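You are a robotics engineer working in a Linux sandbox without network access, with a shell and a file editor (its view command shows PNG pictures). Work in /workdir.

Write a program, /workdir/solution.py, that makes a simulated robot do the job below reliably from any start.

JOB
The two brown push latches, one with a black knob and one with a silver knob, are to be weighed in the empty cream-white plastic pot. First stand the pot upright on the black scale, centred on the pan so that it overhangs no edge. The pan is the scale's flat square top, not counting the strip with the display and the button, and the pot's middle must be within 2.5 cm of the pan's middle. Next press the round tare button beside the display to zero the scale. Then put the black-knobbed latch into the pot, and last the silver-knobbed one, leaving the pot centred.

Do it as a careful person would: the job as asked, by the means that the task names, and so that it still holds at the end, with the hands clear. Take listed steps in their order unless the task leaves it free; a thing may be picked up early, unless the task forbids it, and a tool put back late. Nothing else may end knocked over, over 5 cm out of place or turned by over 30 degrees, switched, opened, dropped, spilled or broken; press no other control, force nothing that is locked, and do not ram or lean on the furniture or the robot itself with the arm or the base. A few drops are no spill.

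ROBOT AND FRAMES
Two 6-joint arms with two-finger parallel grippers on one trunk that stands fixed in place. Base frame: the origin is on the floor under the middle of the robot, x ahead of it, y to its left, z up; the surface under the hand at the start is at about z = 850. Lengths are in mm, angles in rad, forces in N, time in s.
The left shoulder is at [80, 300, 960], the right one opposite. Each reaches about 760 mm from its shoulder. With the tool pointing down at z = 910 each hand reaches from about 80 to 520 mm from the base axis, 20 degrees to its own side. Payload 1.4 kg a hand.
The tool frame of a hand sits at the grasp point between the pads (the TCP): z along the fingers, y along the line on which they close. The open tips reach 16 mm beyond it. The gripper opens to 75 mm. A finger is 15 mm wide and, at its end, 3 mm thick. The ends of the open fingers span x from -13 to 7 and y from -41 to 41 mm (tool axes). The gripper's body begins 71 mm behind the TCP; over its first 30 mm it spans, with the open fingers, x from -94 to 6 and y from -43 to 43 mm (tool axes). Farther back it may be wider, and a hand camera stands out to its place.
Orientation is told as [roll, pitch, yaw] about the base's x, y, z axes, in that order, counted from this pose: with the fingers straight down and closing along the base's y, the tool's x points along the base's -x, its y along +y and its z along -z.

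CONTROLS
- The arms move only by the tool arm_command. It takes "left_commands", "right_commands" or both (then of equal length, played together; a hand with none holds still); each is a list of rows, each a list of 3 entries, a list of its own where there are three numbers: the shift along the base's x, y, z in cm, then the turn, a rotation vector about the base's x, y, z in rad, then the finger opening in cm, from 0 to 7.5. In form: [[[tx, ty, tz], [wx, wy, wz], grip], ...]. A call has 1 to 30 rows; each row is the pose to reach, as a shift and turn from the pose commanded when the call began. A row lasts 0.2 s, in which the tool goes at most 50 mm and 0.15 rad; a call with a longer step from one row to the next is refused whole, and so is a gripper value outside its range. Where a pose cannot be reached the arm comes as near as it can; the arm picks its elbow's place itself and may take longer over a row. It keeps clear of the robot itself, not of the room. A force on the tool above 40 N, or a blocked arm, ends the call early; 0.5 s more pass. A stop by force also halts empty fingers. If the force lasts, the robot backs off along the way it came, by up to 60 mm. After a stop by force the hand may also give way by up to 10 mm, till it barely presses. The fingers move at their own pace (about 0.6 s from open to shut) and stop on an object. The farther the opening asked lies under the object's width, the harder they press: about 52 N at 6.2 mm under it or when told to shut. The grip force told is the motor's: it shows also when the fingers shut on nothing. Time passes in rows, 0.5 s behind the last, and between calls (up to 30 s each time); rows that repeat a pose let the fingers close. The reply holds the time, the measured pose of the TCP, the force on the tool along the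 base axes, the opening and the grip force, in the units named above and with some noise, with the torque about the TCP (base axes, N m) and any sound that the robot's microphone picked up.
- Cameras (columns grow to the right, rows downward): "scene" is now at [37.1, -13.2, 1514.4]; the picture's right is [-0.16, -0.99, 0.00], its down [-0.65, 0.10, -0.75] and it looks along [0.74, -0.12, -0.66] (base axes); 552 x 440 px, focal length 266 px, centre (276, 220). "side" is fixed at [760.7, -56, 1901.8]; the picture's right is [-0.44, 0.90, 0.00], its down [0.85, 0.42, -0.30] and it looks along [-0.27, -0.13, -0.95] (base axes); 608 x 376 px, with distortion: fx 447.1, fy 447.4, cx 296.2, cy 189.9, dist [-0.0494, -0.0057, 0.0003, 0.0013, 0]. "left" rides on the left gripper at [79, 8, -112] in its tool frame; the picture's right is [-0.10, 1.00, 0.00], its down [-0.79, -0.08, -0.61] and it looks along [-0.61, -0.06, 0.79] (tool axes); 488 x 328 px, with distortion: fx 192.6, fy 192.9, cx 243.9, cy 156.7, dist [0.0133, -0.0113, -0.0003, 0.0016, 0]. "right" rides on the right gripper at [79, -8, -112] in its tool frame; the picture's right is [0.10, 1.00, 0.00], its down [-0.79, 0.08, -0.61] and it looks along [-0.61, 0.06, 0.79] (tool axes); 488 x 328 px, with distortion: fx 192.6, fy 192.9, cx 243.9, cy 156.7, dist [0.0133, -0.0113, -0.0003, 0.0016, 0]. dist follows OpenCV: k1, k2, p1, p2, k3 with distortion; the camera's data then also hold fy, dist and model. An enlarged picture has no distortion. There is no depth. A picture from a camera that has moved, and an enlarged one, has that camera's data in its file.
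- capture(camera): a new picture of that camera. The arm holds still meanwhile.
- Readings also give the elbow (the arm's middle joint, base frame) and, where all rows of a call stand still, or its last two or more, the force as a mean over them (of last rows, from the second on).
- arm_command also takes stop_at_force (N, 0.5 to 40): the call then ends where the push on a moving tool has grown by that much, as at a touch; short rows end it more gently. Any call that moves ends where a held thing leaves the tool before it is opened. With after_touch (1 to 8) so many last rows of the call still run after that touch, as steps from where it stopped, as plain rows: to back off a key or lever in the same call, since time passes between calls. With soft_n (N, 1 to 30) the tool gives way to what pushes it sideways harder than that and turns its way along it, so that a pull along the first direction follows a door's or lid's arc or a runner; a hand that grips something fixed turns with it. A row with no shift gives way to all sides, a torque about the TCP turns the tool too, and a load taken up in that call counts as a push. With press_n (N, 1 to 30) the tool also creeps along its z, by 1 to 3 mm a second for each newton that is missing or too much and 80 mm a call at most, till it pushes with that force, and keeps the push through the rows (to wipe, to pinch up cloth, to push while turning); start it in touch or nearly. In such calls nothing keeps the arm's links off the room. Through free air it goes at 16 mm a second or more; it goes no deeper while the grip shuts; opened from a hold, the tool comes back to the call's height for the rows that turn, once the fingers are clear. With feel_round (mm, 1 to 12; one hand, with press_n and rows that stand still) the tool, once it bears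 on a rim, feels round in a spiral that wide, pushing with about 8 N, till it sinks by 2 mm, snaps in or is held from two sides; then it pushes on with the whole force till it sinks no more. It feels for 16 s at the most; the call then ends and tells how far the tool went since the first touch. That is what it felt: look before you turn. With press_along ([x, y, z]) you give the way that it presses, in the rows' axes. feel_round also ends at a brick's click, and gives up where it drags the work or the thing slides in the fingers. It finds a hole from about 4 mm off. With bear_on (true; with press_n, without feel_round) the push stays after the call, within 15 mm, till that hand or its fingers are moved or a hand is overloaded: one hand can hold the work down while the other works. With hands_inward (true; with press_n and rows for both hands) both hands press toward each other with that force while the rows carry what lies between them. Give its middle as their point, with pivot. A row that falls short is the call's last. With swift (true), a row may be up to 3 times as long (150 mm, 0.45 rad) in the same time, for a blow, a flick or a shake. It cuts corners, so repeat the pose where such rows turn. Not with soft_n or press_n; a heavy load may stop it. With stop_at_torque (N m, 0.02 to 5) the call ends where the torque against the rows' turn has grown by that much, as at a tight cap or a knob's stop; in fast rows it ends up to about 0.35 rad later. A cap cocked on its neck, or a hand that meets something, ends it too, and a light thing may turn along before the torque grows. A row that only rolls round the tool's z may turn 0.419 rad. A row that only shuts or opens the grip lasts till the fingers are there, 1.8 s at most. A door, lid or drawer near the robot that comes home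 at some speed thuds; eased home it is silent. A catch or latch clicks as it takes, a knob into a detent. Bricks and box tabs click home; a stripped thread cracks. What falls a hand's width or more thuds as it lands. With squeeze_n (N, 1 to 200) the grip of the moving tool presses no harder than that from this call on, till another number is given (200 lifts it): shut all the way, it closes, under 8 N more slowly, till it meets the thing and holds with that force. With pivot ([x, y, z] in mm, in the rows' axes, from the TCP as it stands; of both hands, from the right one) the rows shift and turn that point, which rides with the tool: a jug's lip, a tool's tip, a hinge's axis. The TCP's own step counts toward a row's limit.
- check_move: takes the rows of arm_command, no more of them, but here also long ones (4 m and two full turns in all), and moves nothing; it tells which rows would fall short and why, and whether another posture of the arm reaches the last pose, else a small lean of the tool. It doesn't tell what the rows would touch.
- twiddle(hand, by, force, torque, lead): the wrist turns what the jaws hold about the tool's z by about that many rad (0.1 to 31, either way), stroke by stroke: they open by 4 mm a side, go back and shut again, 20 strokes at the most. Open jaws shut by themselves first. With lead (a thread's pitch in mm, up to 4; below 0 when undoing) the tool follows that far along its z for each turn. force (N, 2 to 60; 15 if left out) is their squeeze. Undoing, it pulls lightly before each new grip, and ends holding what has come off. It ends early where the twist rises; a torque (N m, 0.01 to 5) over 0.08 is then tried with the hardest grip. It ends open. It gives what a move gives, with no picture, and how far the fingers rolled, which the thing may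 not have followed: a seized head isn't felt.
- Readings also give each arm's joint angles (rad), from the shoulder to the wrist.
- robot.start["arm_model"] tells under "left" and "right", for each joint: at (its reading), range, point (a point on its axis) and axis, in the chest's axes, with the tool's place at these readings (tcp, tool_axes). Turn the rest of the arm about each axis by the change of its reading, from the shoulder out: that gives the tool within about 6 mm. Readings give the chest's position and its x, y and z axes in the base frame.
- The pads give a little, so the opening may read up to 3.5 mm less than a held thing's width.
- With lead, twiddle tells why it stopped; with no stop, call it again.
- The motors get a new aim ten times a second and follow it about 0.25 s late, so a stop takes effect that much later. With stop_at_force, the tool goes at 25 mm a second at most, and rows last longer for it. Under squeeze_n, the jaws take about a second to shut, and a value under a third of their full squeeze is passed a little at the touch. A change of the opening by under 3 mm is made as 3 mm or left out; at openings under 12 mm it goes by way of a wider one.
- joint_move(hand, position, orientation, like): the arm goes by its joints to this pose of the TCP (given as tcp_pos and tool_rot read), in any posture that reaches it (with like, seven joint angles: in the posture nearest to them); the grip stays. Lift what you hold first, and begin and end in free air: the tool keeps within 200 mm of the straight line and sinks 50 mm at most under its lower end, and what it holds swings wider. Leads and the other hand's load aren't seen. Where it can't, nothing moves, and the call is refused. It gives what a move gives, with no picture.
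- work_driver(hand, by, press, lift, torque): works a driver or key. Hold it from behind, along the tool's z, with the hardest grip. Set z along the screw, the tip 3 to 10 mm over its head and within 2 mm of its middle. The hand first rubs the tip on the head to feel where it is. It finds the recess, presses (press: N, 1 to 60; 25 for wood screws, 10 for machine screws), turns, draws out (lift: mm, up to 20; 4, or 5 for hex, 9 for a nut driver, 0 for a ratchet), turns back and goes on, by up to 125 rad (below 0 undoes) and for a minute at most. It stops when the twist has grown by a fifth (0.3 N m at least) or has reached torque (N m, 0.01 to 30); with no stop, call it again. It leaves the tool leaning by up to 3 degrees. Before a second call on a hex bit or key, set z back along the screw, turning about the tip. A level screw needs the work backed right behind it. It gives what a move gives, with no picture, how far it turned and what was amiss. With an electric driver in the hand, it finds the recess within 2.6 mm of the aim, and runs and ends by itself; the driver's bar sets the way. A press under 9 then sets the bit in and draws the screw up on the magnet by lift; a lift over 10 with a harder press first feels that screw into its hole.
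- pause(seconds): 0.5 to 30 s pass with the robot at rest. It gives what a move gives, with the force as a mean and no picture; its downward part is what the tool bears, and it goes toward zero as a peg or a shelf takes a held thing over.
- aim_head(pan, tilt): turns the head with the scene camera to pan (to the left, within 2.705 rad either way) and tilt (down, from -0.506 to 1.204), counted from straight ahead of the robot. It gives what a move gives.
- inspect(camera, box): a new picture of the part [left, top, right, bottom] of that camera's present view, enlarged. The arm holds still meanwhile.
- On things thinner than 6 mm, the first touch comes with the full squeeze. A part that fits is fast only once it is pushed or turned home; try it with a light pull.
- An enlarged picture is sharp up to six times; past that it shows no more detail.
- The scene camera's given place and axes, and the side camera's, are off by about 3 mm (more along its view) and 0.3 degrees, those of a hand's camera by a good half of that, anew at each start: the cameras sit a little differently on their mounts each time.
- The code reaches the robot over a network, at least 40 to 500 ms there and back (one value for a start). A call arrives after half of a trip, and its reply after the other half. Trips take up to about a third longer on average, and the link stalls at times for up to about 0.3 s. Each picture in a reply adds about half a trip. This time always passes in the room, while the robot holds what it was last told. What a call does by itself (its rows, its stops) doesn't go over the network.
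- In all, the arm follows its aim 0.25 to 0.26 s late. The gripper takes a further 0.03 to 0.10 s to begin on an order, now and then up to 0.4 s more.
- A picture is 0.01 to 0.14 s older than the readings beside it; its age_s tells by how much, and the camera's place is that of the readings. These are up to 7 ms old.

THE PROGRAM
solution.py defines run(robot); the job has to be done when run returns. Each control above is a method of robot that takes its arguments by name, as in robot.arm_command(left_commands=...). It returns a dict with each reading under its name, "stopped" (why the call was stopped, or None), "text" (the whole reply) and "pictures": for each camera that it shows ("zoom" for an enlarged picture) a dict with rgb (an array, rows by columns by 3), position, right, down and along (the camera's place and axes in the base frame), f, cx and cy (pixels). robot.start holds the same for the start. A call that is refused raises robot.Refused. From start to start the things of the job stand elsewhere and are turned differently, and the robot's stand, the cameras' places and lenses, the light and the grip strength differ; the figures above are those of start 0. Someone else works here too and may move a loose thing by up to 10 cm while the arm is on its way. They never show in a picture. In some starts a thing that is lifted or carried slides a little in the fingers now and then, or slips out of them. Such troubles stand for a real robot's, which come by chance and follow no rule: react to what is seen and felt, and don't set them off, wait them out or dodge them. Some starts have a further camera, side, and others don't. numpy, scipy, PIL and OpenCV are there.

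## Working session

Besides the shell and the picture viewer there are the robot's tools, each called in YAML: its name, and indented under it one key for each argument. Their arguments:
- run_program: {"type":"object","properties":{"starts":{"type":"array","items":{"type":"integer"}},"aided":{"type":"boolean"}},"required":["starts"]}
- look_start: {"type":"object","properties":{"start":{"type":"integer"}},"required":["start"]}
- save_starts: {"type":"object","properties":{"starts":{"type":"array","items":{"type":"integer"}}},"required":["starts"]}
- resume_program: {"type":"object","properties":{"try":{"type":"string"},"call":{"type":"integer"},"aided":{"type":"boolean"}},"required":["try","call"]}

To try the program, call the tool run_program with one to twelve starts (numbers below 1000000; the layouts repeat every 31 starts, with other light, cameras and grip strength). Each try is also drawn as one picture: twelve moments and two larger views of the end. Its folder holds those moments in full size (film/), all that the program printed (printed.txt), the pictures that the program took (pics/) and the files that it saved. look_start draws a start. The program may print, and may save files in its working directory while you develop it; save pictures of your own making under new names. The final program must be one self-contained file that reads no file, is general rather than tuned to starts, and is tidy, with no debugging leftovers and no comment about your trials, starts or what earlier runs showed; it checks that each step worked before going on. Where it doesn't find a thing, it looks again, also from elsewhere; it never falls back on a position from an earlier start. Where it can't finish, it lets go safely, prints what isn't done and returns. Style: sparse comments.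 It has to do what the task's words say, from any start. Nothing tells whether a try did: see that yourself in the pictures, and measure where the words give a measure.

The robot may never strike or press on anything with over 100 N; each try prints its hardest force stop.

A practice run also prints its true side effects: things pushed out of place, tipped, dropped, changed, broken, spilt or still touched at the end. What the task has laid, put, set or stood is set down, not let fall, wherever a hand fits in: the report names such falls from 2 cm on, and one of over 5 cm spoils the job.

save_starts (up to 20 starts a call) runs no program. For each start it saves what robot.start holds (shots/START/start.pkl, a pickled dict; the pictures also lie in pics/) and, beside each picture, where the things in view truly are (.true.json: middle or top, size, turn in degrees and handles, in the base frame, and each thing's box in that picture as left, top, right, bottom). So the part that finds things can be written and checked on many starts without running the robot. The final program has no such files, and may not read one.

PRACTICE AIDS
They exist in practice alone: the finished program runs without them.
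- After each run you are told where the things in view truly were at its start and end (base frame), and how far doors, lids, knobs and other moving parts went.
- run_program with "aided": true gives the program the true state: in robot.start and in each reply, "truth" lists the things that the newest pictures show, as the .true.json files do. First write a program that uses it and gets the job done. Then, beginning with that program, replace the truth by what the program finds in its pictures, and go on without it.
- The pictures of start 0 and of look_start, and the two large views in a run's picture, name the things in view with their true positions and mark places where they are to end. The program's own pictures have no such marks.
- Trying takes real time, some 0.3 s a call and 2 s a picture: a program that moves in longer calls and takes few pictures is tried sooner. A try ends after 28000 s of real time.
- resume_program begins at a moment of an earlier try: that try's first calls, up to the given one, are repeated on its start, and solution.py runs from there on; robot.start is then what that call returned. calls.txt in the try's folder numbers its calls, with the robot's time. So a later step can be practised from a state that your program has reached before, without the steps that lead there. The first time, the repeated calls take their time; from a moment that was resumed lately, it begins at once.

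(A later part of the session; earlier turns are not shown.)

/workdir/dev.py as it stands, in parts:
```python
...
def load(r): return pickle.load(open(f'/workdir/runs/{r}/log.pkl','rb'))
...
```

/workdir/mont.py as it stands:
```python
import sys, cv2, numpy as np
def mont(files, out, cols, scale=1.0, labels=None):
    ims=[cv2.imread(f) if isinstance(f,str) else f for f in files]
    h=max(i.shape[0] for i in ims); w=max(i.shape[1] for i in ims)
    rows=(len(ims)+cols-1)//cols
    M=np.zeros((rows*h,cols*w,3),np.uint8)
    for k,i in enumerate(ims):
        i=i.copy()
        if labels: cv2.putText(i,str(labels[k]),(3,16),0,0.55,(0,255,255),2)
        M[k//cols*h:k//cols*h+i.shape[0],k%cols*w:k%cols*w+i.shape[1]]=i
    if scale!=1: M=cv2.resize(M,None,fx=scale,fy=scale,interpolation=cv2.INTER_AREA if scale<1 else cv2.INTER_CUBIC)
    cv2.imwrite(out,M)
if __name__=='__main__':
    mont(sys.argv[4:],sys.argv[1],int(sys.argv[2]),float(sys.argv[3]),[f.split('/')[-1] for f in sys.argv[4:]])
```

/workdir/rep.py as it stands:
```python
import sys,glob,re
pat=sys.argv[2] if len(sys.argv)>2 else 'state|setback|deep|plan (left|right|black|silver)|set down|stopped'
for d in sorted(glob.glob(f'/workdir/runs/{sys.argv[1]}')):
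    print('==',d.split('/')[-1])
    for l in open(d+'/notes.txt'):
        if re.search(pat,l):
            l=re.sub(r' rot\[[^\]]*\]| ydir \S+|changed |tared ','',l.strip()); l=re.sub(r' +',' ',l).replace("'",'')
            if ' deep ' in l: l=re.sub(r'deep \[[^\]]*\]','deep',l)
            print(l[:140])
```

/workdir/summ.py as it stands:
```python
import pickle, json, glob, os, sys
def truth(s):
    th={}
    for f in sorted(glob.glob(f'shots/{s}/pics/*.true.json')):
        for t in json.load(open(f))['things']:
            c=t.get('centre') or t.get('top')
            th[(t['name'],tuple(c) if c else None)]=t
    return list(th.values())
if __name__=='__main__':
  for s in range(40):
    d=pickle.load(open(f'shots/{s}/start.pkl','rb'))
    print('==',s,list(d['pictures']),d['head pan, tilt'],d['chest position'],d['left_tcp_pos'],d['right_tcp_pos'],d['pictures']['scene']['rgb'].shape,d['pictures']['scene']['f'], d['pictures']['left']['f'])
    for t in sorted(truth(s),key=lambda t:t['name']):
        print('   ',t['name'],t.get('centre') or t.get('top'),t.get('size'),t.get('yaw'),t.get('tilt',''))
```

```bash
cd /workdir && awk '$1>=108 && $1<=142' runs/024_start215/notes.txt | grep -v shortfall | cut -c1-175; python - <<'E'
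from dev import *
st,L=load('024_start215')
for k in range(120,128):
    n,kw,o=L[k-1]
    if n=='arm_command': print(k,o['t'],o['right_tcp_pos'],o['right_tool_rot'],o['right_joint angles'],o['right_wrist_force'],o['right_ft_torque'])
E
python rep.py '024_start21[14]' 'plan (left|right|black|silver)|deep|release|held latch|setback' | cut -c1-130
```

```text
   108 t175 r n4 d[  1.3   1.3 -21.1] g0 -> [690.4, 36.2, 1046.3] op 33.3 gf 34 F[10.  4.  5.] 
   109 t176 r n2 d[ 0.2 -1.8 -7.1] g0 -> [691.9, 35.6, 1042.1] op 33.3 gf 34 F[10.  3.  4.] 
   110 t177 r n2 d[-4.9  1.8 -2.8] g0 -> [691.9, 35.5, 1042.1] op 33.3 gf 34 F[9. 4. 4.] 
111 fix [ 692.3   37.1 1042.8] pitch 80 head 51 ydir 141/-0 none
111 fix [ 692.3   37.1 1042.8] pitch 80 head 51 ydir 141/-0 none
111 fix [ 692.3   37.1 1042.8] pitch 80 head 51 ydir 141/-0 none
111 held latch [ 699.1   43.  1023.1] rot[  97.   40. -104.] 0.83 [ 0.02 -0.13 -0.51  0.02 -0.02  0.  ]
111 unseen pot 
   112 t179 r n2 d[-2.7  0.9 -3. ] g0 -> [692.3, 36.0, 1037.0] op 33.3 gf 34 F[10.  5.  5.] 
   113 t180 r n2 d[-2.8  0.5 -0.1] g0 -> [692.3, 36.0, 1037.0] op 33.3 gf 34 F[12.  4.  5.] 
   114 t182 r n6 d[  4.1  11.4 -33.3] g0 -> [696.6, 40.7, 1023.4] op 33.3 gf 34 F[3. 1. 3.] 
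   115 t184 r n7 d[  7.   12.5 -39.4] g0 -> [706.4, 51.6, 988.0] op 33.3 gf 34 F[4. 2. 3.] 
   116 t185 r n3 d[ -2.6   1.3 -13. ] g0 -> [706.4, 53.1, 968.2] op 33.3 gf 34 F[9. 4. 3.] 
   117 t186 r n2 d[-4.   1.2  0.1] g0 -> [705.6, 54.8, 969.2] op 33.3 gf 34 F[3. 1. 0.] 
   118 t187 r n2 d[ 0.2 -3.6 -0.3] g0 -> [705.6, 54.9, 969.1] op 33.3 gf 34 F[4. 1. 0.] 
119 fix [705.3  56.9 969.3] pitch 80 head 51 ydir 141/0 none
119 fix [705.3  56.9 969.3] pitch 80 head 51 ydir 141/0 none
119 fix [705.3  56.9 969.3] pitch 80 head 51 ydir 141/0 none
119 deep [692.6  40.2 868. ] rot[0. 0. 0.] [ 1.1  2.2 -1.5] lowest 41.43 tilt 85.74 mid 81.66
   120 t189 r n3 d[0. 0. 0.] g43 -> [705.6, 55.0, 969.5] op 43.3 gf 0 F[6. 2. 1.] 
   121 t191 r n9 d[-15.7 -22.   68.7] g43 -> [703.8, 53.3, 978.0] op 43.3 gf 0 F[-2. -1. -4.] 
   122 t193 r n9 d[-5.   0.9 93.1] g43 -> [701.7, 52.7, 1067.8] op 43.3 gf 0 F[12.  4.  5.] 
   123 t200 r n29 d[-379.9 -637.1    2.7] g43 -> [398.4, -665.9, 1112.7] op 43.3 gf 0 F[-1.  3. -4.] stops so far: 1 | stopped in row 29 (right hand): the arm was blocked; the
123 setback the right arm was stopped: stopped in row 29 (right hand): the arm was blocked; the commanded pose is now the measured one
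   124 t201 r n14 d[-197.   108.1  -54.2] g43 -> [398.4, -665.9, 1112.7] op 43.3 gf 0 F[-1.  3. -4.] stops so far: 1
   125 t205 r n14 d[-198.4  109.7  -55.4] g43 -> [203.8, -555.2, 1057.2] op 43.3 gf 0 F[ 2. -3.  2.] stops so far: 1
131 scale [673.9  42.1 850. ] rot[ 0.  0. -0.] 0.86
132 pot [694.7  41.2 868. ] rot[0. 0. 0.] 0.98
133 display arr 0.93
134 latch [ 667.7 -281.3  857.5] rot[-0.  0. 14.] 0.80 1.10
134 state 2.92 [ 2.8 -0.8] changed True tared True ['silver']
134 plan cost 7.83
134 latch plan silver right [ 680.7 -277.9  869.1] pitch 42 head 14 ydir 104/-0 risk 1.77 54.80 32.80
   135 t215 r n14 d[286.2 270.3  -2.4] g55 -> [484.7, -285.8, 1058.2] op 55.3 gf 0 F[-7. -0. -4.] stops so far: 1
136 fix [ 486.7 -285.7 1057.4] pitch 20 head 1 ydir 92/-0 [-0.6  1.6 -0. ] [ 0.3 -0.4 -0. ] sd [1.1 1.2 1. ]
   137 t220 r n16 d[ 195.9    5.3 -129.7] g55 -> [682.6, -278.8, 929.9] op 55.3 gf 0 F[3. 0. 2.] stops so far: 1
138 fix [ 683.7 -277.3  929.5] pitch 42 head 14 ydir 104/0 [-0.1  1.7 -0.1] [ 0.1  0.1 -0. ] sd [0.4 0.6 0.4]
138 watch latch [ 669.9 -280.4  856.1] rot[ 0. -0. 15.] 0.81 [ 2.25  0.84 -1.44  0.   -0.    0.01]
   139 t222 r n4 d[ -2.1  -1.1 -24.5] g55 -> [678.5, -279.5, 890.6] op 55.3 gf 0 F[ 7. -0. -0.] stops so far: 1
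140 fix [ 679.7 -277.3  890.6] pitch 41 head 15 ydir 104/0 [-0.3  1.1 -0.8] [ 0.1  0.1 -0.1] sd [0.4 0.6 0.4]
140 watch latch [ 668.9 -281.   857.4] rot[-0. -0. 14.] 0.77 [-0.99 -0.57  1.38 -0.   -0.   -0.01]
   141 t224 r n2 d[ 2.7 -1.1 -6.8] g55 -> [682.5, -280.9, 885.3] op 55.3 gf 0 F[ 9. -1.  0.] stops so far: 1
   142 t226 r n5 d[ -3.5  -2.3 -25.8] g55 -> [680.6, -281.5, 872.2] op 55.3 gf 0 F[-6.  0. -2.] stops so far: 1
120 189.4 [705.6, 55.0, 969.5] [-0.19, -1.386, 1.114] [0.4, 1.466, 0.0, 0.061, 0.251, 1.058, -0.138] [5.5, 2.2, 1.3] [-0.06, 0.08, -0.02]
121 190.7 [703.8, 53.3, 978.0] [-0.173, -1.388, 1.103] [0.396, 1.45, 0.0, 0.061, 0.269, 1.049, -0.136] [-1.5, -1.2, -3.9] [0.01, 0.02, -0.1]
122 193.2 [701.7, 52.7, 1067.8] [-0.787, -1.491, 1.641] [0.41, 1.335, 0.0, 0.051, 0.248, 1.129, -0.084] [12.1, 3.8, 4.9] [0.03, -0.11, -0.03]
123 200.3 [398.4, -665.9, 1112.7] [0.035, -0.696, -0.726] [-0.855, 0.888, 0.0, 0.012, 1.552, 1.454, -0.099] [-1.4, 2.8, -3.8] [0.03, 0.0, 0.02]
124 201.2 [398.4, -665.9, 1112.7] [0.035, -0.696, -0.726] [-0.855, 0.888, 0.0, 0.012, 1.552, 1.454, -0.099] [-1.0, 3.0, -3.6] [0.01, -0.01, 0.04]
125 204.7 [203.8, -555.2, 1057.2] [0.018, -0.382, -0.949] [-1.077, -0.063, 0.0, 1.58, 1.248, 1.506, -0.117] [2.5, -2.6, 2.1] [0.07, 0.0, 0.01]
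== 024_start211
19 pot plan left [563.4 377.6 944.3] pitch 45 head 12
56 tare plan right [480.3 -71.5 887.4] pitch 30 head 29
83 latch plan black right [ 533.3 -148.1 869.8] pitch 15 head 80 risk 3.82 54.80 32.80
99 held latch [ 533. -165.2 881.2] 0.91 [ 1.72 3.51 -0.26 0.01 -0.08 0.16]
99 release plan [14.9 8. 84.9] pitch 50 head 28
102 held latch [ 584.5 -15.5 1034.7] 0.97 [ 0.14 0.35 1.09 0.02 -0.05 0.03]
106 held latch [ 590.3 -12.6 1013. ] 0.99 [ 0.21 0.03 0.08 0.01 0.02 -0. ]
112 deep [ 0.4 -0.3 -4.9] lowest 32.49 tilt 41.49 mid 62.34
124 latch plan silver right [ 574. -266.1 869. ] pitch 5 head 74 risk 0.99 54.80 32.80
139 held latch [ 577.9 -246.1 882.3] 0.81 [-0.14 -0.1 0.64 0.03 0.01 0.01]
139 release plan [ 5.2 10. 94.2] pitch 50 head 28
143 held latch [ 593.2 -14.1 1016.4] 0.96 [-0.64 0.16 1.84 -0.05 -0.12 -0.01]
148 held latch [ 595.1 -9.9 1009.9] 0.90 [-0.56 -0.03 1.83 0.02 0.03 0. ]
155 deep [ 1.9 -0.2 1.1] lowest 40.02 tilt 59.26 mid 71.88
== 024_start214
19 pot plan right [536.2 225.6 946.9] pitch 75 head 44
37 setback the right arm was stopped: stopped in row 7 (right hand): the held thing left the tool; the commanded pose is now the m
52 pot plan right [592.9 132.2 946.5] pitch 65 head 25
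89 tare plan right [ 579.2 -105.1 887. ] pitch 35 head 21
115 latch plan black right [ 507.9 -228.3 869. ] pitch 5 head -71 risk 0.99 54.80 32.80
133 held latch [ 515.2 -248.4 877.1] 0.73 [ 0.83 -0.87 0.24 0.05 -0.02 0.02]
133 release plan [14. 5.7 94.8] pitch 65 head 22
137 held latch [ 685.6 -48.5 1038.9] 0.85 [ 3.19 -0.87 0.23 0.02 0.06 -0.02]
140 held latch [ 685.9 -52.9 1017. ] 0.84 [ 1.84 0.14 1.04 -0.01 -0.26 -0. ]
147 deep [-0.5 -0.2 -3.5] lowest 19.68 tilt 81.74 mid 60.00
159 latch plan silver right [ 687.7 -331.2 883.5] pitch 47 head 15 risk 4.77 47.00 25.00
171 held latch [ 691.9 -334.1 881.8] 0.90 [-1.1 1.05 2.8 0.01 -0.01 -0. ]
171 release plan [-4.5 -1.4 98.6] pitch 65 head 22
175 held latch [ 689.5 -47.2 1006.6] 0.85 [ 1.17 -0.07 -2.3 0.02 0.01 0.03]
180 held latch [693.4 -44.8 996.6] 0.82 [-0.12 0.02 0.3 -0. -0. -0.01]
185 deep [-0.4 -0.4 0.8] lowest 57.72 tilt 17.56 mid 74.30
```

```bash
cd /workdir && ls && wc -l src/* solution.py && cat build.py
```

```text
bl.py
bl2.py
bl3.py
bl4.py
bl5.py
build.py
dev.py
ed.py
geo.py
holds.py
hook_drop.py
hook_slide.py
ins0.py
kin.py
lset.py
lstat.py
mkheld.py
mont.py
nt.sh
pics
reg0.py
reg1.py
reg2.py
rep.py
runs
shots
slips.py
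solution.py
src
src_010
src_011
src_012
src_013
src_017
src_018
src_019
src_020
src_021
src_022
src_old007
start0
summ.py
t1.py
t10.py
t11.py
t12.py
t13.py
t14.py
t15.py
t2.py
t3.py
t4.py
t5.py
t6.py
t7.py
t8.py
t9.py
tcol.py
tcol2.py
tcol3.py
texp.py
tfind.py
tglare.py
theld.py
theld2.py
theld3.py
tloc.py
tmap.py
tmc.py
tmodel.py
tplan.py
tretry.py
ttop.py
tv.py
twatch.py
twide.py
v
    60 src/dbg.py
   147 src/p1_head.py
   509 src/p2_vision.py
   274 src/p3_arm.py
   554 src/p4_job.py
  1544 solution.py
  3088 total
import sys,re,ast
parts=['p1_head','p2_vision','p3_arm','p4_job']
src=''.join(open(f'/workdir/src/{p}.py').read() for p in parts)
if 'final' in sys.argv:
    lines=src.split('\n'); drop=set()
    for n in ast.walk(ast.parse(src)):
        if isinstance(n,ast.Expr) and isinstance(n.value,ast.Call) and getattr(n.value.func,'id','')=='DBG': drop|=set(range(n.lineno-1,n.end_lineno))
    src='\n'.join(l for k,l in enumerate(lines) if k not in drop); assert 'DBG' not in src
else:
    for x in sys.argv[1:]: src+=open(x).read()
    src+=open('/workdir/src/dbg.py').read()
ast.parse(src); open('/workdir/solution.py','w').write(src); print(len(src.split('\n')),'lines')
```

```bash
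cd /workdir && cat src/p1_head.py src/p3_arm.py
```

```text
"""Weigh two push latches in a pot: pot on the scale, tare, black knob in, silver knob in.

The head camera maps the bench and finds the things. A hand finds its own true pose by
matching its camera against that map. Lengths are in mm, angles in rad.
"""
import copy
import itertools
from collections import namedtuple

import cv2
import numpy as np
from scipy import ndimage
from scipy.linalg import block_diag
from scipy.optimize import least_squares
from scipy.spatial.transform import Rotation

BENCH_Z = 850.0
PAN_Z = BENCH_Z + 18
POT_R, POT_INNER_R, POT_H, POT_FLOOR = 49.0, 46.0, 100.0, 5.0
# Places on the scale, from the middle of its foot; its x points away from the display.
SCALE_HALF = np.array([109.6, 84.6])
PAN = np.array([18.0, 0.0, 18.0])
BUTTON = np.array([-86.0, -55.0, 21.0])
DISPLAY = np.array([-86.0, 0.0, 18.0])
X, Y, Z = np.eye(3)
FINGERS_DOWN = np.diag([-1.0, 1.0, -1.0])
FULL_OPENING, STRAIGHTEST_ELBOW, LOOKOUT_Z = 75.0, 0.5, 1060.0
JOINT_SLACK = np.array([3, 12, 7, 5, 6, 3.5]) / 1000
BURNT_OUT = 245
TIP_CLEARANCE, WALL_CLEARANCE, RELEASE_WIDENING, PRESS_DEPTH, CLUTTER_H = 2.5, 5.5, 8, 7.5, 55


class Setback(Exception):
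    """An attempt has not worked."""


class Stopped(Setback):
    """A move has ended early."""


class Unseen(Setback):
    """A thing was not found."""


# ---------------------------------------------------------------- geometry

def turn(vector):
    return cv2.Rodrigues(np.asarray(vector, float))[0]


def turn_vector(matrix):
    return Rotation.from_matrix(matrix).as_rotvec()


def norm(v):
    return np.linalg.norm(v, axis=-1)


class Pose:
    def __init__(self, p=(0, 0, 0), R=np.eye(3)):
        self.p, self.R = np.array(p, float), R

    def __call__(self, points):
        return np.asarray(points) @ self.R.T + self.p

    def __matmul__(self, other):
        return Pose(self(other.p), self.R @ other.R)

    def inverse(self):
        return Pose(-self.p @ self.R, self.R.T)

    def shifted(self, shift):
        return Pose(self.p + shift, self.R)

    def nudged(self, step):
        """Shifted by step[:3] and turned about its own origin by step[3:]."""
        return Pose(self.p + step[:3], turn(step[3:]) @ self.R)

    def step_to(self, other):
        return np.r_[other.p - self.p, turn_vector(other.R @ self.R.T)]


def circle(radius, z, count=24, centre=(0, 0)):
    a = np.arange(count) * 2 * np.pi / count
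    return np.c_[centre[0] + radius * np.cos(a), centre[1] + radius * np.sin(a), np.full(count, z)]


def lattice(*axes):
    return np.array(list(itertools.product(*axes)), float)


def outward(count):
    """The whole numbers from 0 out to that count on both sides."""
    return np.array(sorted(range(-count, count + 1), key=abs))


def rounded_box(half, radius, z):
    arc = circle(radius, z, 16, half - radius)[:5]
    return np.concatenate([arc * signs for signs in lattice((-1, 1), (-1, 1), (1,))])


def chamfered_box(half, chamfer):
    return np.concatenate([lattice((-1, 1), (-1, 1), (-1, 1)) * (half - chamfer * (1 - axis)) for axis in (X, Y, Z)])


SCALE_TOP = rounded_box(SCALE_HALF, 21, 17.5)
SCALE_SOLID = np.r_[SCALE_TOP, SCALE_TOP * (1, 1, 0)]
POT_SOLID = np.r_[circle(43.3, 0, 48), circle(48.3, 5, 48), circle(POT_R, POT_H, 48)]
# The latch's origin is the middle of its body; x points to the bolt and z to the knob.
BODY_HALF = np.array([31.0, 16.4, 7.5])
KNOB, KNOB_R = np.array([-8.0, 0.0, 15.0]), 12.5
LATCH_SOLIDS = {
    'body': chamfered_box(BODY_HALF, 2.3),
    'knob': np.concatenate([circle(r, z, 16, KNOB) for r, z in ((KNOB_R, 8.5), (KNOB_R, 21.7), (9, 25.7))]),
    'bolt': lattice((31, 40), (-7, 7), (-4.4, 2.7)),
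}
LATCH_POINTS = np.concatenate([*LATCH_SOLIDS.values(), lattice(np.linspace(-20, 20, 5), (-17, 17), (-6, 6))])
# How a latch can lie: upright, on either side, on its knob, propped on its knob, on its end.
LATCH_RESTS = [turn(v) for v in (0 * X, X * np.pi / 2, -X * np.pi / 2, X * np.pi, Y * -np.pi / 2)]
LATCH_RESTS += [turn(v) @ turn(X * np.pi) for v in (Y * 0.5, X * 1.35, X * -1.35)]

# A finger in the tool frame: z, the x of its slanted edge, its thickness.
FINGER = np.array([[-70, -94, 23.5], [-54, -92, 22.6], [-49, -75, 21.8], [-42, -60, 19.6],
                   [-33, -47, 16.2], [-18, -33, 10.3], [-3, -20, 6.2], [16, -6, 2.8]])
FINGER_BACK, FINGER_TIP = 7.0, 16.0
PAD, PRESSING_CORNER = np.array([-2.0, 0.0, 9.0]), np.array([5.0, 0.0, FINGER_TIP])
HOUSING = np.r_[lattice(np.linspace(-96, 8, 5), np.linspace(-45, 45, 5), (-71, -103)),
                circle(30, -140, 8, (-44, 0)), circle(35, -190, 8, (-44, 0)),
                lattice(np.linspace(0, 70, 5), (-10, 10), (-119,)),
                lattice((74, 90, 106), (-22, 0, 22), (-108, -141))]


def finger_slices(opening, spacing):
    """Points of the fingers, by finger and by cross-section."""
    z = np.arange(FINGER_TIP, -71, -spacing)
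    slant, thick = (np.interp(z, FINGER[:, 0], FINGER[:, k]) for k in (1, 2))
    return np.array([[np.c_[slant + share * (FINGER_BACK - slant), side * (opening / 2 + out * thick), z]
                      for share in (0, 0.25, 0.5, 0.75, 1) for out in (0, 1)] for side in (-1, 1)]).swapaxes(1, 2)


def finger_points(opening, spacing=3.0):
    return finger_slices(opening, spacing).reshape(-1, 3)


def hand_points(opening, spacing=3.0):
    return np.r_[finger_points(opening, spacing), HOUSING]



# ---------------------------------------------------------------- the arms

def tool_axes(heading, pitch, roll=0.0):
    """Fingers down, leant by pitch toward the heading, then rolled."""
    return turn(Z * heading) @ turn(-Y * pitch) @ turn(Z * roll) @ FINGERS_DOWN


def read_pose(reply, name):
    R = Rotation.from_euler('xyz', reply[name + '_tool_rot']).as_matrix()
    return Pose(reply[name + '_tcp_pos'], R @ FINGERS_DOWN)


Posture = namedtuple('Posture', 'p R jacobian joints')


class Chain:
    """An arm's kinematics, with a running estimate of how the true hand differs from the readings."""
    # Spread of: joint offsets, sag of the three lifting joints, offsets in the tool's and the base's axes.
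    ERROR_SPREAD = np.r_[[0.01] * 3, [0.04] * 3, [0.008] * 3, [2] * 3, [0.004] * 3, [5] * 3, [0.005] * 3]
    LOCAL_SPREAD = np.r_[[1.5] * 3, [0.008] * 3]

    def __init__(self, start, name):
        model = {key: np.array(value, float) for key, value in start['arm_model'][name].items()}
        chest = Pose(start['chest position'], np.array(start['chest axes']).T)
        self.used = norm(model['axis']) > 0.5
        self.at, self.points = model['at'][self.used], chest(model['point'][self.used])
        self.axes = model['axis'][self.used] @ chest.R.T / norm(model['axis'][self.used])[:, None]
        self.low, self.high = model['range'][self.used].T
        self.tool = chest @ Pose(model['tcp'], Rotation.from_matrix(model['tool_axes'].T).as_matrix())
        self.fixes, self.weights, self.local = [], np.zeros(len(self.ERROR_SPREAD)), None

    def read(self, q):
        """The postures that the readings would tell at these rows of joint angles."""
        R, shift, joints, axes = np.tile(np.eye(3), (len(q), 1, 1)), 0, [], []
        for point, axis, angle in zip(self.points, self.axes, (q - self.at).T):
            joints.append(R @ point + shift)
            axes.append(R @ axis)
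            R = R @ Rotation.from_rotvec(np.outer(angle, axis)).as_matrix()
            shift = joints[-1] - R @ point
        p, joints, axes = R @ self.tool.p + shift, np.array(joints), np.array(axes)
        jacobian = np.concatenate([np.cross(axes, p - joints), axes], -1).transpose(1, 2, 0)
        return Posture(p, R @ self.tool.R, jacobian, joints.swapaxes(0, 1))

    @staticmethod
    def error_basis(posture):
        lever = posture.jacobian[:, 2:3, 1:4] / 400
        in_tool = np.zeros_like(posture.jacobian)
        in_tool[:, :3, :3] = in_tool[:, 3:, 3:] = posture.R
        return np.concatenate([posture.jacobian, posture.jacobian[..., 1:4] * lever, in_tool,
                               np.broadcast_to(np.eye(6), in_tool.shape)], -1)

    def likeness(self, q):
        return np.exp(-(norm(q[:, None] - [fix[0] for fix in self.fixes]) / 0.6) ** 2)

    def true(self, q):
        posture = self.read(q)
        if not self.fixes:
            return posture
        error = self.error_basis(posture) @ self.weights + self.likeness(q) @ self.local
        R = Rotation.from_rotvec(error[:, 3:]).as_matrix() @ posture.R
        return posture._replace(p=posture.p + error[:, :3], R=R)

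    def learn(self, q, true_pose, covariance):
        """Takes in one measured hand pose; the newest counts most."""
        self.fixes.append((q, self.pose(q, self.read).step_to(true_pose), covariance))
        angles, errors, noise = (np.array(column) for column in zip(*self.fixes))
        basis = self.error_basis(self.read(angles)).reshape(-1, len(self.weights))
        age = np.diag([0.5] * (len(angles) - 1) + [0.05])
        spread = ((basis * self.ERROR_SPREAD ** 2) @ basis.T + block_diag(*noise)
                  + np.kron(self.likeness(angles) + age, np.diag(self.LOCAL_SPREAD ** 2)))
        pull = np.linalg.solve(spread, errors.ravel())
        self.weights = self.ERROR_SPREAD ** 2 * (pull @ basis)
        self.local = pull.reshape(-1, 6) * self.LOCAL_SPREAD ** 2

    def pose(self, q, model=None):
        posture = (model or self.true)(q[None])
        return Pose(posture.p[0], posture.R[0])

    def solve(self, poses, firmness=200.0):
        """Joint angles for each true pose, and by how much they miss; firmness weighs the turn."""
        p, R = np.array([pose.p for pose in poses]), np.array([pose.R for pose in poses])
        q = np.tile([0, 0.6, 1.4, 0.6, np.pi / 2, 0], (len(p), 1))
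        q[:, 0] = np.arctan2(*(p - self.points[0]).T[1::-1])
        low, high = self.low + 0.04, self.high - 0.04
        low[2] = STRAIGHTEST_ELBOW
        weight = np.r_[1, 1, 1, [firmness] * 3]
        for _ in range(16):
            posture = self.true(q)
            miss = np.c_[p - posture.p, Rotation.from_matrix(R @ posture.R.swapaxes(1, 2)).as_rotvec()] * weight
            free = np.ones_like(q)
            for _ in range(2):
                slopes = (posture.jacobian * weight[:, None] * free[:, None]).swapaxes(1, 2)
                damped = slopes @ slopes.swapaxes(1, 2) + 20 * np.eye(6)
                step = np.linalg.solve(damped, slopes @ miss[..., None])[..., 0]
                free = free * ~(((q <= low) & (step < 0)) | ((q >= high) & (step > 0)))
            q = np.clip(q + step / np.maximum(np.abs(step).max(1, keepdims=True) / 0.5, 1), low, high)
        return q, norm(miss)

    def strain(self, poses):
        """How awkward each pose is; infinite where it is out of reach."""
        q, miss = self.solve(poses)
        room = np.minimum(q - self.low, self.high - q)
        cost = (40 * np.maximum(0.25 - room, 0) ** 2).sum(1) + 12 * np.maximum(0.9 - q[:, 2], 0) ** 2
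        return np.where(miss < 5, cost + 4 * miss + 0.5 * (q[:, 4] - np.pi / 2) ** 2 + 0.1 * q[:, 5] ** 2, np.inf)


class Arm:
    """One arm and its hand. Poses are true ones, in the frame of the bench's map."""

    def __init__(self, robot, name):
        self.robot, self.name, self.chain = robot, name, Chain(robot.start, name)
        self.mount = read_pose(robot.start, name).inverse() @ camera_pose(robot.start['pictures'][name])
        self.grip, self.lead, self.clicked = FULL_OPENING, np.zeros(6), False
        self.thing = self.held = None
        self.note(robot.start)
        side = 1 if name == 'left' else -1
        self.home = Pose([200, side * 560, LOOKOUT_Z], tool_axes(side * 1.0, 0.4))

    def note(self, reply):
        self.opening, self.stopped = reply[self.name + '_opening'], reply.get('stopped')
        self.q = np.array(reply[self.name + '_joint angles'])[self.chain.used]
        self.clicked |= 'click' in str(reply.get('heard'))

    @property
    def pose(self):
        return self.chain.pose(self.q)

    @property
    def holding(self):
        return self.grip == 0 and self.opening > 1.2

    @property
    def load(self):
        """The points of the thing in the hand, in the tool's frame."""
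        return self.held(self.thing.points) if self.thing else np.zeros((0, 3))

    def heading(self, place):
        return np.arctan2(*(place - self.chain.points[0])[1::-1])

    def angles(self, pose, firmness=60):
        return self.chain.solve([pose], firmness)[0][0]

    def send(self, steps, **options):
        rows = [[(step[:3] / 10).tolist(), step[3:].tolist(), self.grip / 10] for step in steps]
        try:
            self.note(self.robot.arm_command(**{self.name + '_commands': rows}, **options))
        except self.robot.Refused as refusal:
            raise Setback(f'a move was refused: {refusal}')
        if self.stopped:
            raise Stopped(f'the {self.name} arm was stopped: {self.stopped}')

    def follow(self, q, pace, **options):
        """Goes through the rows of joint angles, by pace mm a row at most, leading each joint by its slack."""
        q, leads = np.r_[self.q[None], q], [self.lead]
        for step in np.diff(q, axis=0):
            self.lead = np.where(np.abs(step) > 0.002, np.sign(step) * JOINT_SLACK, self.lead)
            leads.append(self.lead)
        posture = self.chain.read(q + leads)
        poses = [Pose(p, R) for p, R in zip(posture.p, posture.R)]
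        aims = [poses[0]]
        for before, after in zip(poses, poses[1:]):
            step = before.step_to(after)
            count = int(max(norm(step[:3]) / pace, norm(step[3:]) / min(0.12, pace / 200))) + 1
            aims += [before.nudged(step * k / count) for k in range(1, count + 1)]
        for k in range(0, len(aims) - 1, 28):
            steps = [aims[k].step_to(aim) for aim in aims[k + 1:k + 29]]
            self.send(steps + steps[-1:], **options)

    def swing(self, pose):
        """Goes there by the joints."""
        self.follow(np.linspace(self.q, self.angles(pose), 14)[1:], 40)

    def go(self, pose, pace=12, **options):
        """Goes there in a straight line."""
        self.follow(self.angles(pose)[None], pace, **options)

    def rise(self, pose):
        """The soft joints may fall short, so this takes a second go if need be."""
        self.go(pose)
        if self.pose.p[2] < pose.p[2] - 5:
            self.go(pose)

    def lower(self, pose, **options):
        """Comes down in stages, each of which corrects the one before."""
        aim, shortfall = self.chain.pose(self.angles(pose)), 0
        for height, above, aside in ((14, 3, 9), (5, 2, 5), (0, 1, 1.5), (0, 1.5, 2), (0, 3, 3), (0, 4, 4)):
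            left = self.pose.p - aim.p
            if left[2] > height + above or norm(left[:2]) > aside:
                stage = aim.shifted(Z * min(height, left[2]))
                self.go(stage, 8, **options)
                shortfall += self.pose.p[2] - stage.p[2]
                DBG('shortfall', shortfall)
            if shortfall > 36:
                self.go(self.pose.shifted(Z * (shortfall - 10)), 8)
                raise Stopped(f'the {self.name} hand has met something on its way down')

    def resting(self, pose, level):
        """The pose as near as the arm comes to it, raised or lowered so that the load ends at that level."""
        pose = self.chain.pose(self.angles(pose))
        return pose.shifted(Z * (level - pose(self.load)[:, 2].min()))

    def withdraw(self):
        """Goes straight up until the hand and its load are higher than anything on the bench."""
        short = PAN_Z + POT_H + 20 - self.body(self.q[None])[..., 2].min()
        if short > 0:
            self.rise(self.pose.shifted(Z * short))

    def set_grip(self, opening, **options):
        """A stop can cut the call short while the fingers still move, so it may take a second one."""
        self.grip = float(np.clip(opening, 0, FULL_OPENING))
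        try:
            self.send([np.zeros(6)] * 3, **options)
        except Stopped:
            self.send([np.zeros(6)] * 3, **options)

    def let_go(self, widening):
        self.thing = None
        self.set_grip(self.opening + widening)

    def look(self, bench):
        """A picture from the hand, which also corrects the hand's pose where the bench's grain shows."""
        view = View(self.robot.capture(camera=self.name)['pictures'][self.name], self.pose @ self.mount)
        for finger in finger_slices(self.opening, 9):
            for piece in zip(finger, finger[1:]):
                view.hide(self.pose(np.concatenate(piece)))
        for sag in (0, 1, -1):
            fix = bench.locate(view, self.pose, sag * np.r_[-14 * Z, 0.04 * self.pose.R[:, 1]])
            if fix:
                self.chain.learn(self.q, self.pose.nudged(fix[0]), fix[1])
                view.pose = self.pose @ self.mount
                break
        return view

    def lookout(self, heading, distance):
        """A pose high over the bench for looking at what lies at that distance from the shoulder."""
        place = self.chain.points[0] + turn(Z * heading) @ X * np.clip(distance - 90, 260, 430)
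        return Pose([place[0], place[1], LOOKOUT_Z], tool_axes(heading, 0.25))

    def body(self, q):
        """Points of the hand, its load and the forearm at each row of joint angles."""
        posture = self.chain.true(q)
        hand = np.r_[hand_points(self.opening, 9), self.load] @ posture.R.swapaxes(1, 2) + posture.p[:, None]
        share = np.linspace(0, 1, 8)[:, None]
        forearm = posture.joints[:, 2:3] * share + posture.joints[:, 3:4] * (1 - share) - 38 * Z
        return np.concatenate([hand, forearm], 1)

    def travel(self, goal, room, level=False):
        """Goes to a pose by the shortest way that keeps clear of everything in the room.

        A level way runs in straight lines and slowly, for a load that has to stay upright.
        """
        start, lifts = self.pose, (0, 20, 45, 80, 120, 170)
        ups, downs = ([pose.shifted(Z * lift) for lift in lifts] for pose in (start, goal))
        climbs, descents = (self.chain.solve(poses, 60)[0] for poses in (ups, downs))

        def way(up, down):
            across = np.linspace(climbs[up], descents[down], 16)
            if level:
                span = ups[up].step_to(downs[down])
                across = self.chain.solve([ups[up].nudged(span * s) for s in np.linspace(0, 1, 16)], 60)[0]
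            return [leg for leg in (climbs[1:up + 1], across[1:], descents[:down][::-1]) if len(leg)]

        def cost(legs):
            q = np.concatenate([self.q[None], *legs])
            gaps, places = room.clearance(self.body(q)).min(1), self.chain.true(q).p
            wanted = np.minimum(gaps[0] + 0.3 * norm(places - places[0]), gaps[-1] + 0.3 * norm(places - places[-1]))
            lack = np.minimum(wanted - 1, 12 if level else 22) - gaps
            return 200 * max(lack.max(), 0) + norm(np.diff(places, axis=0)).sum() + 40 * len(legs)

        for leg in min((way(*choice) for choice in itertools.product(range(len(lifts)), repeat=2)), key=cost):
            for part in np.array_split(leg, 1 + level * len(leg) // 6):
                self.follow(part, 20 if self.thing else 40)
```

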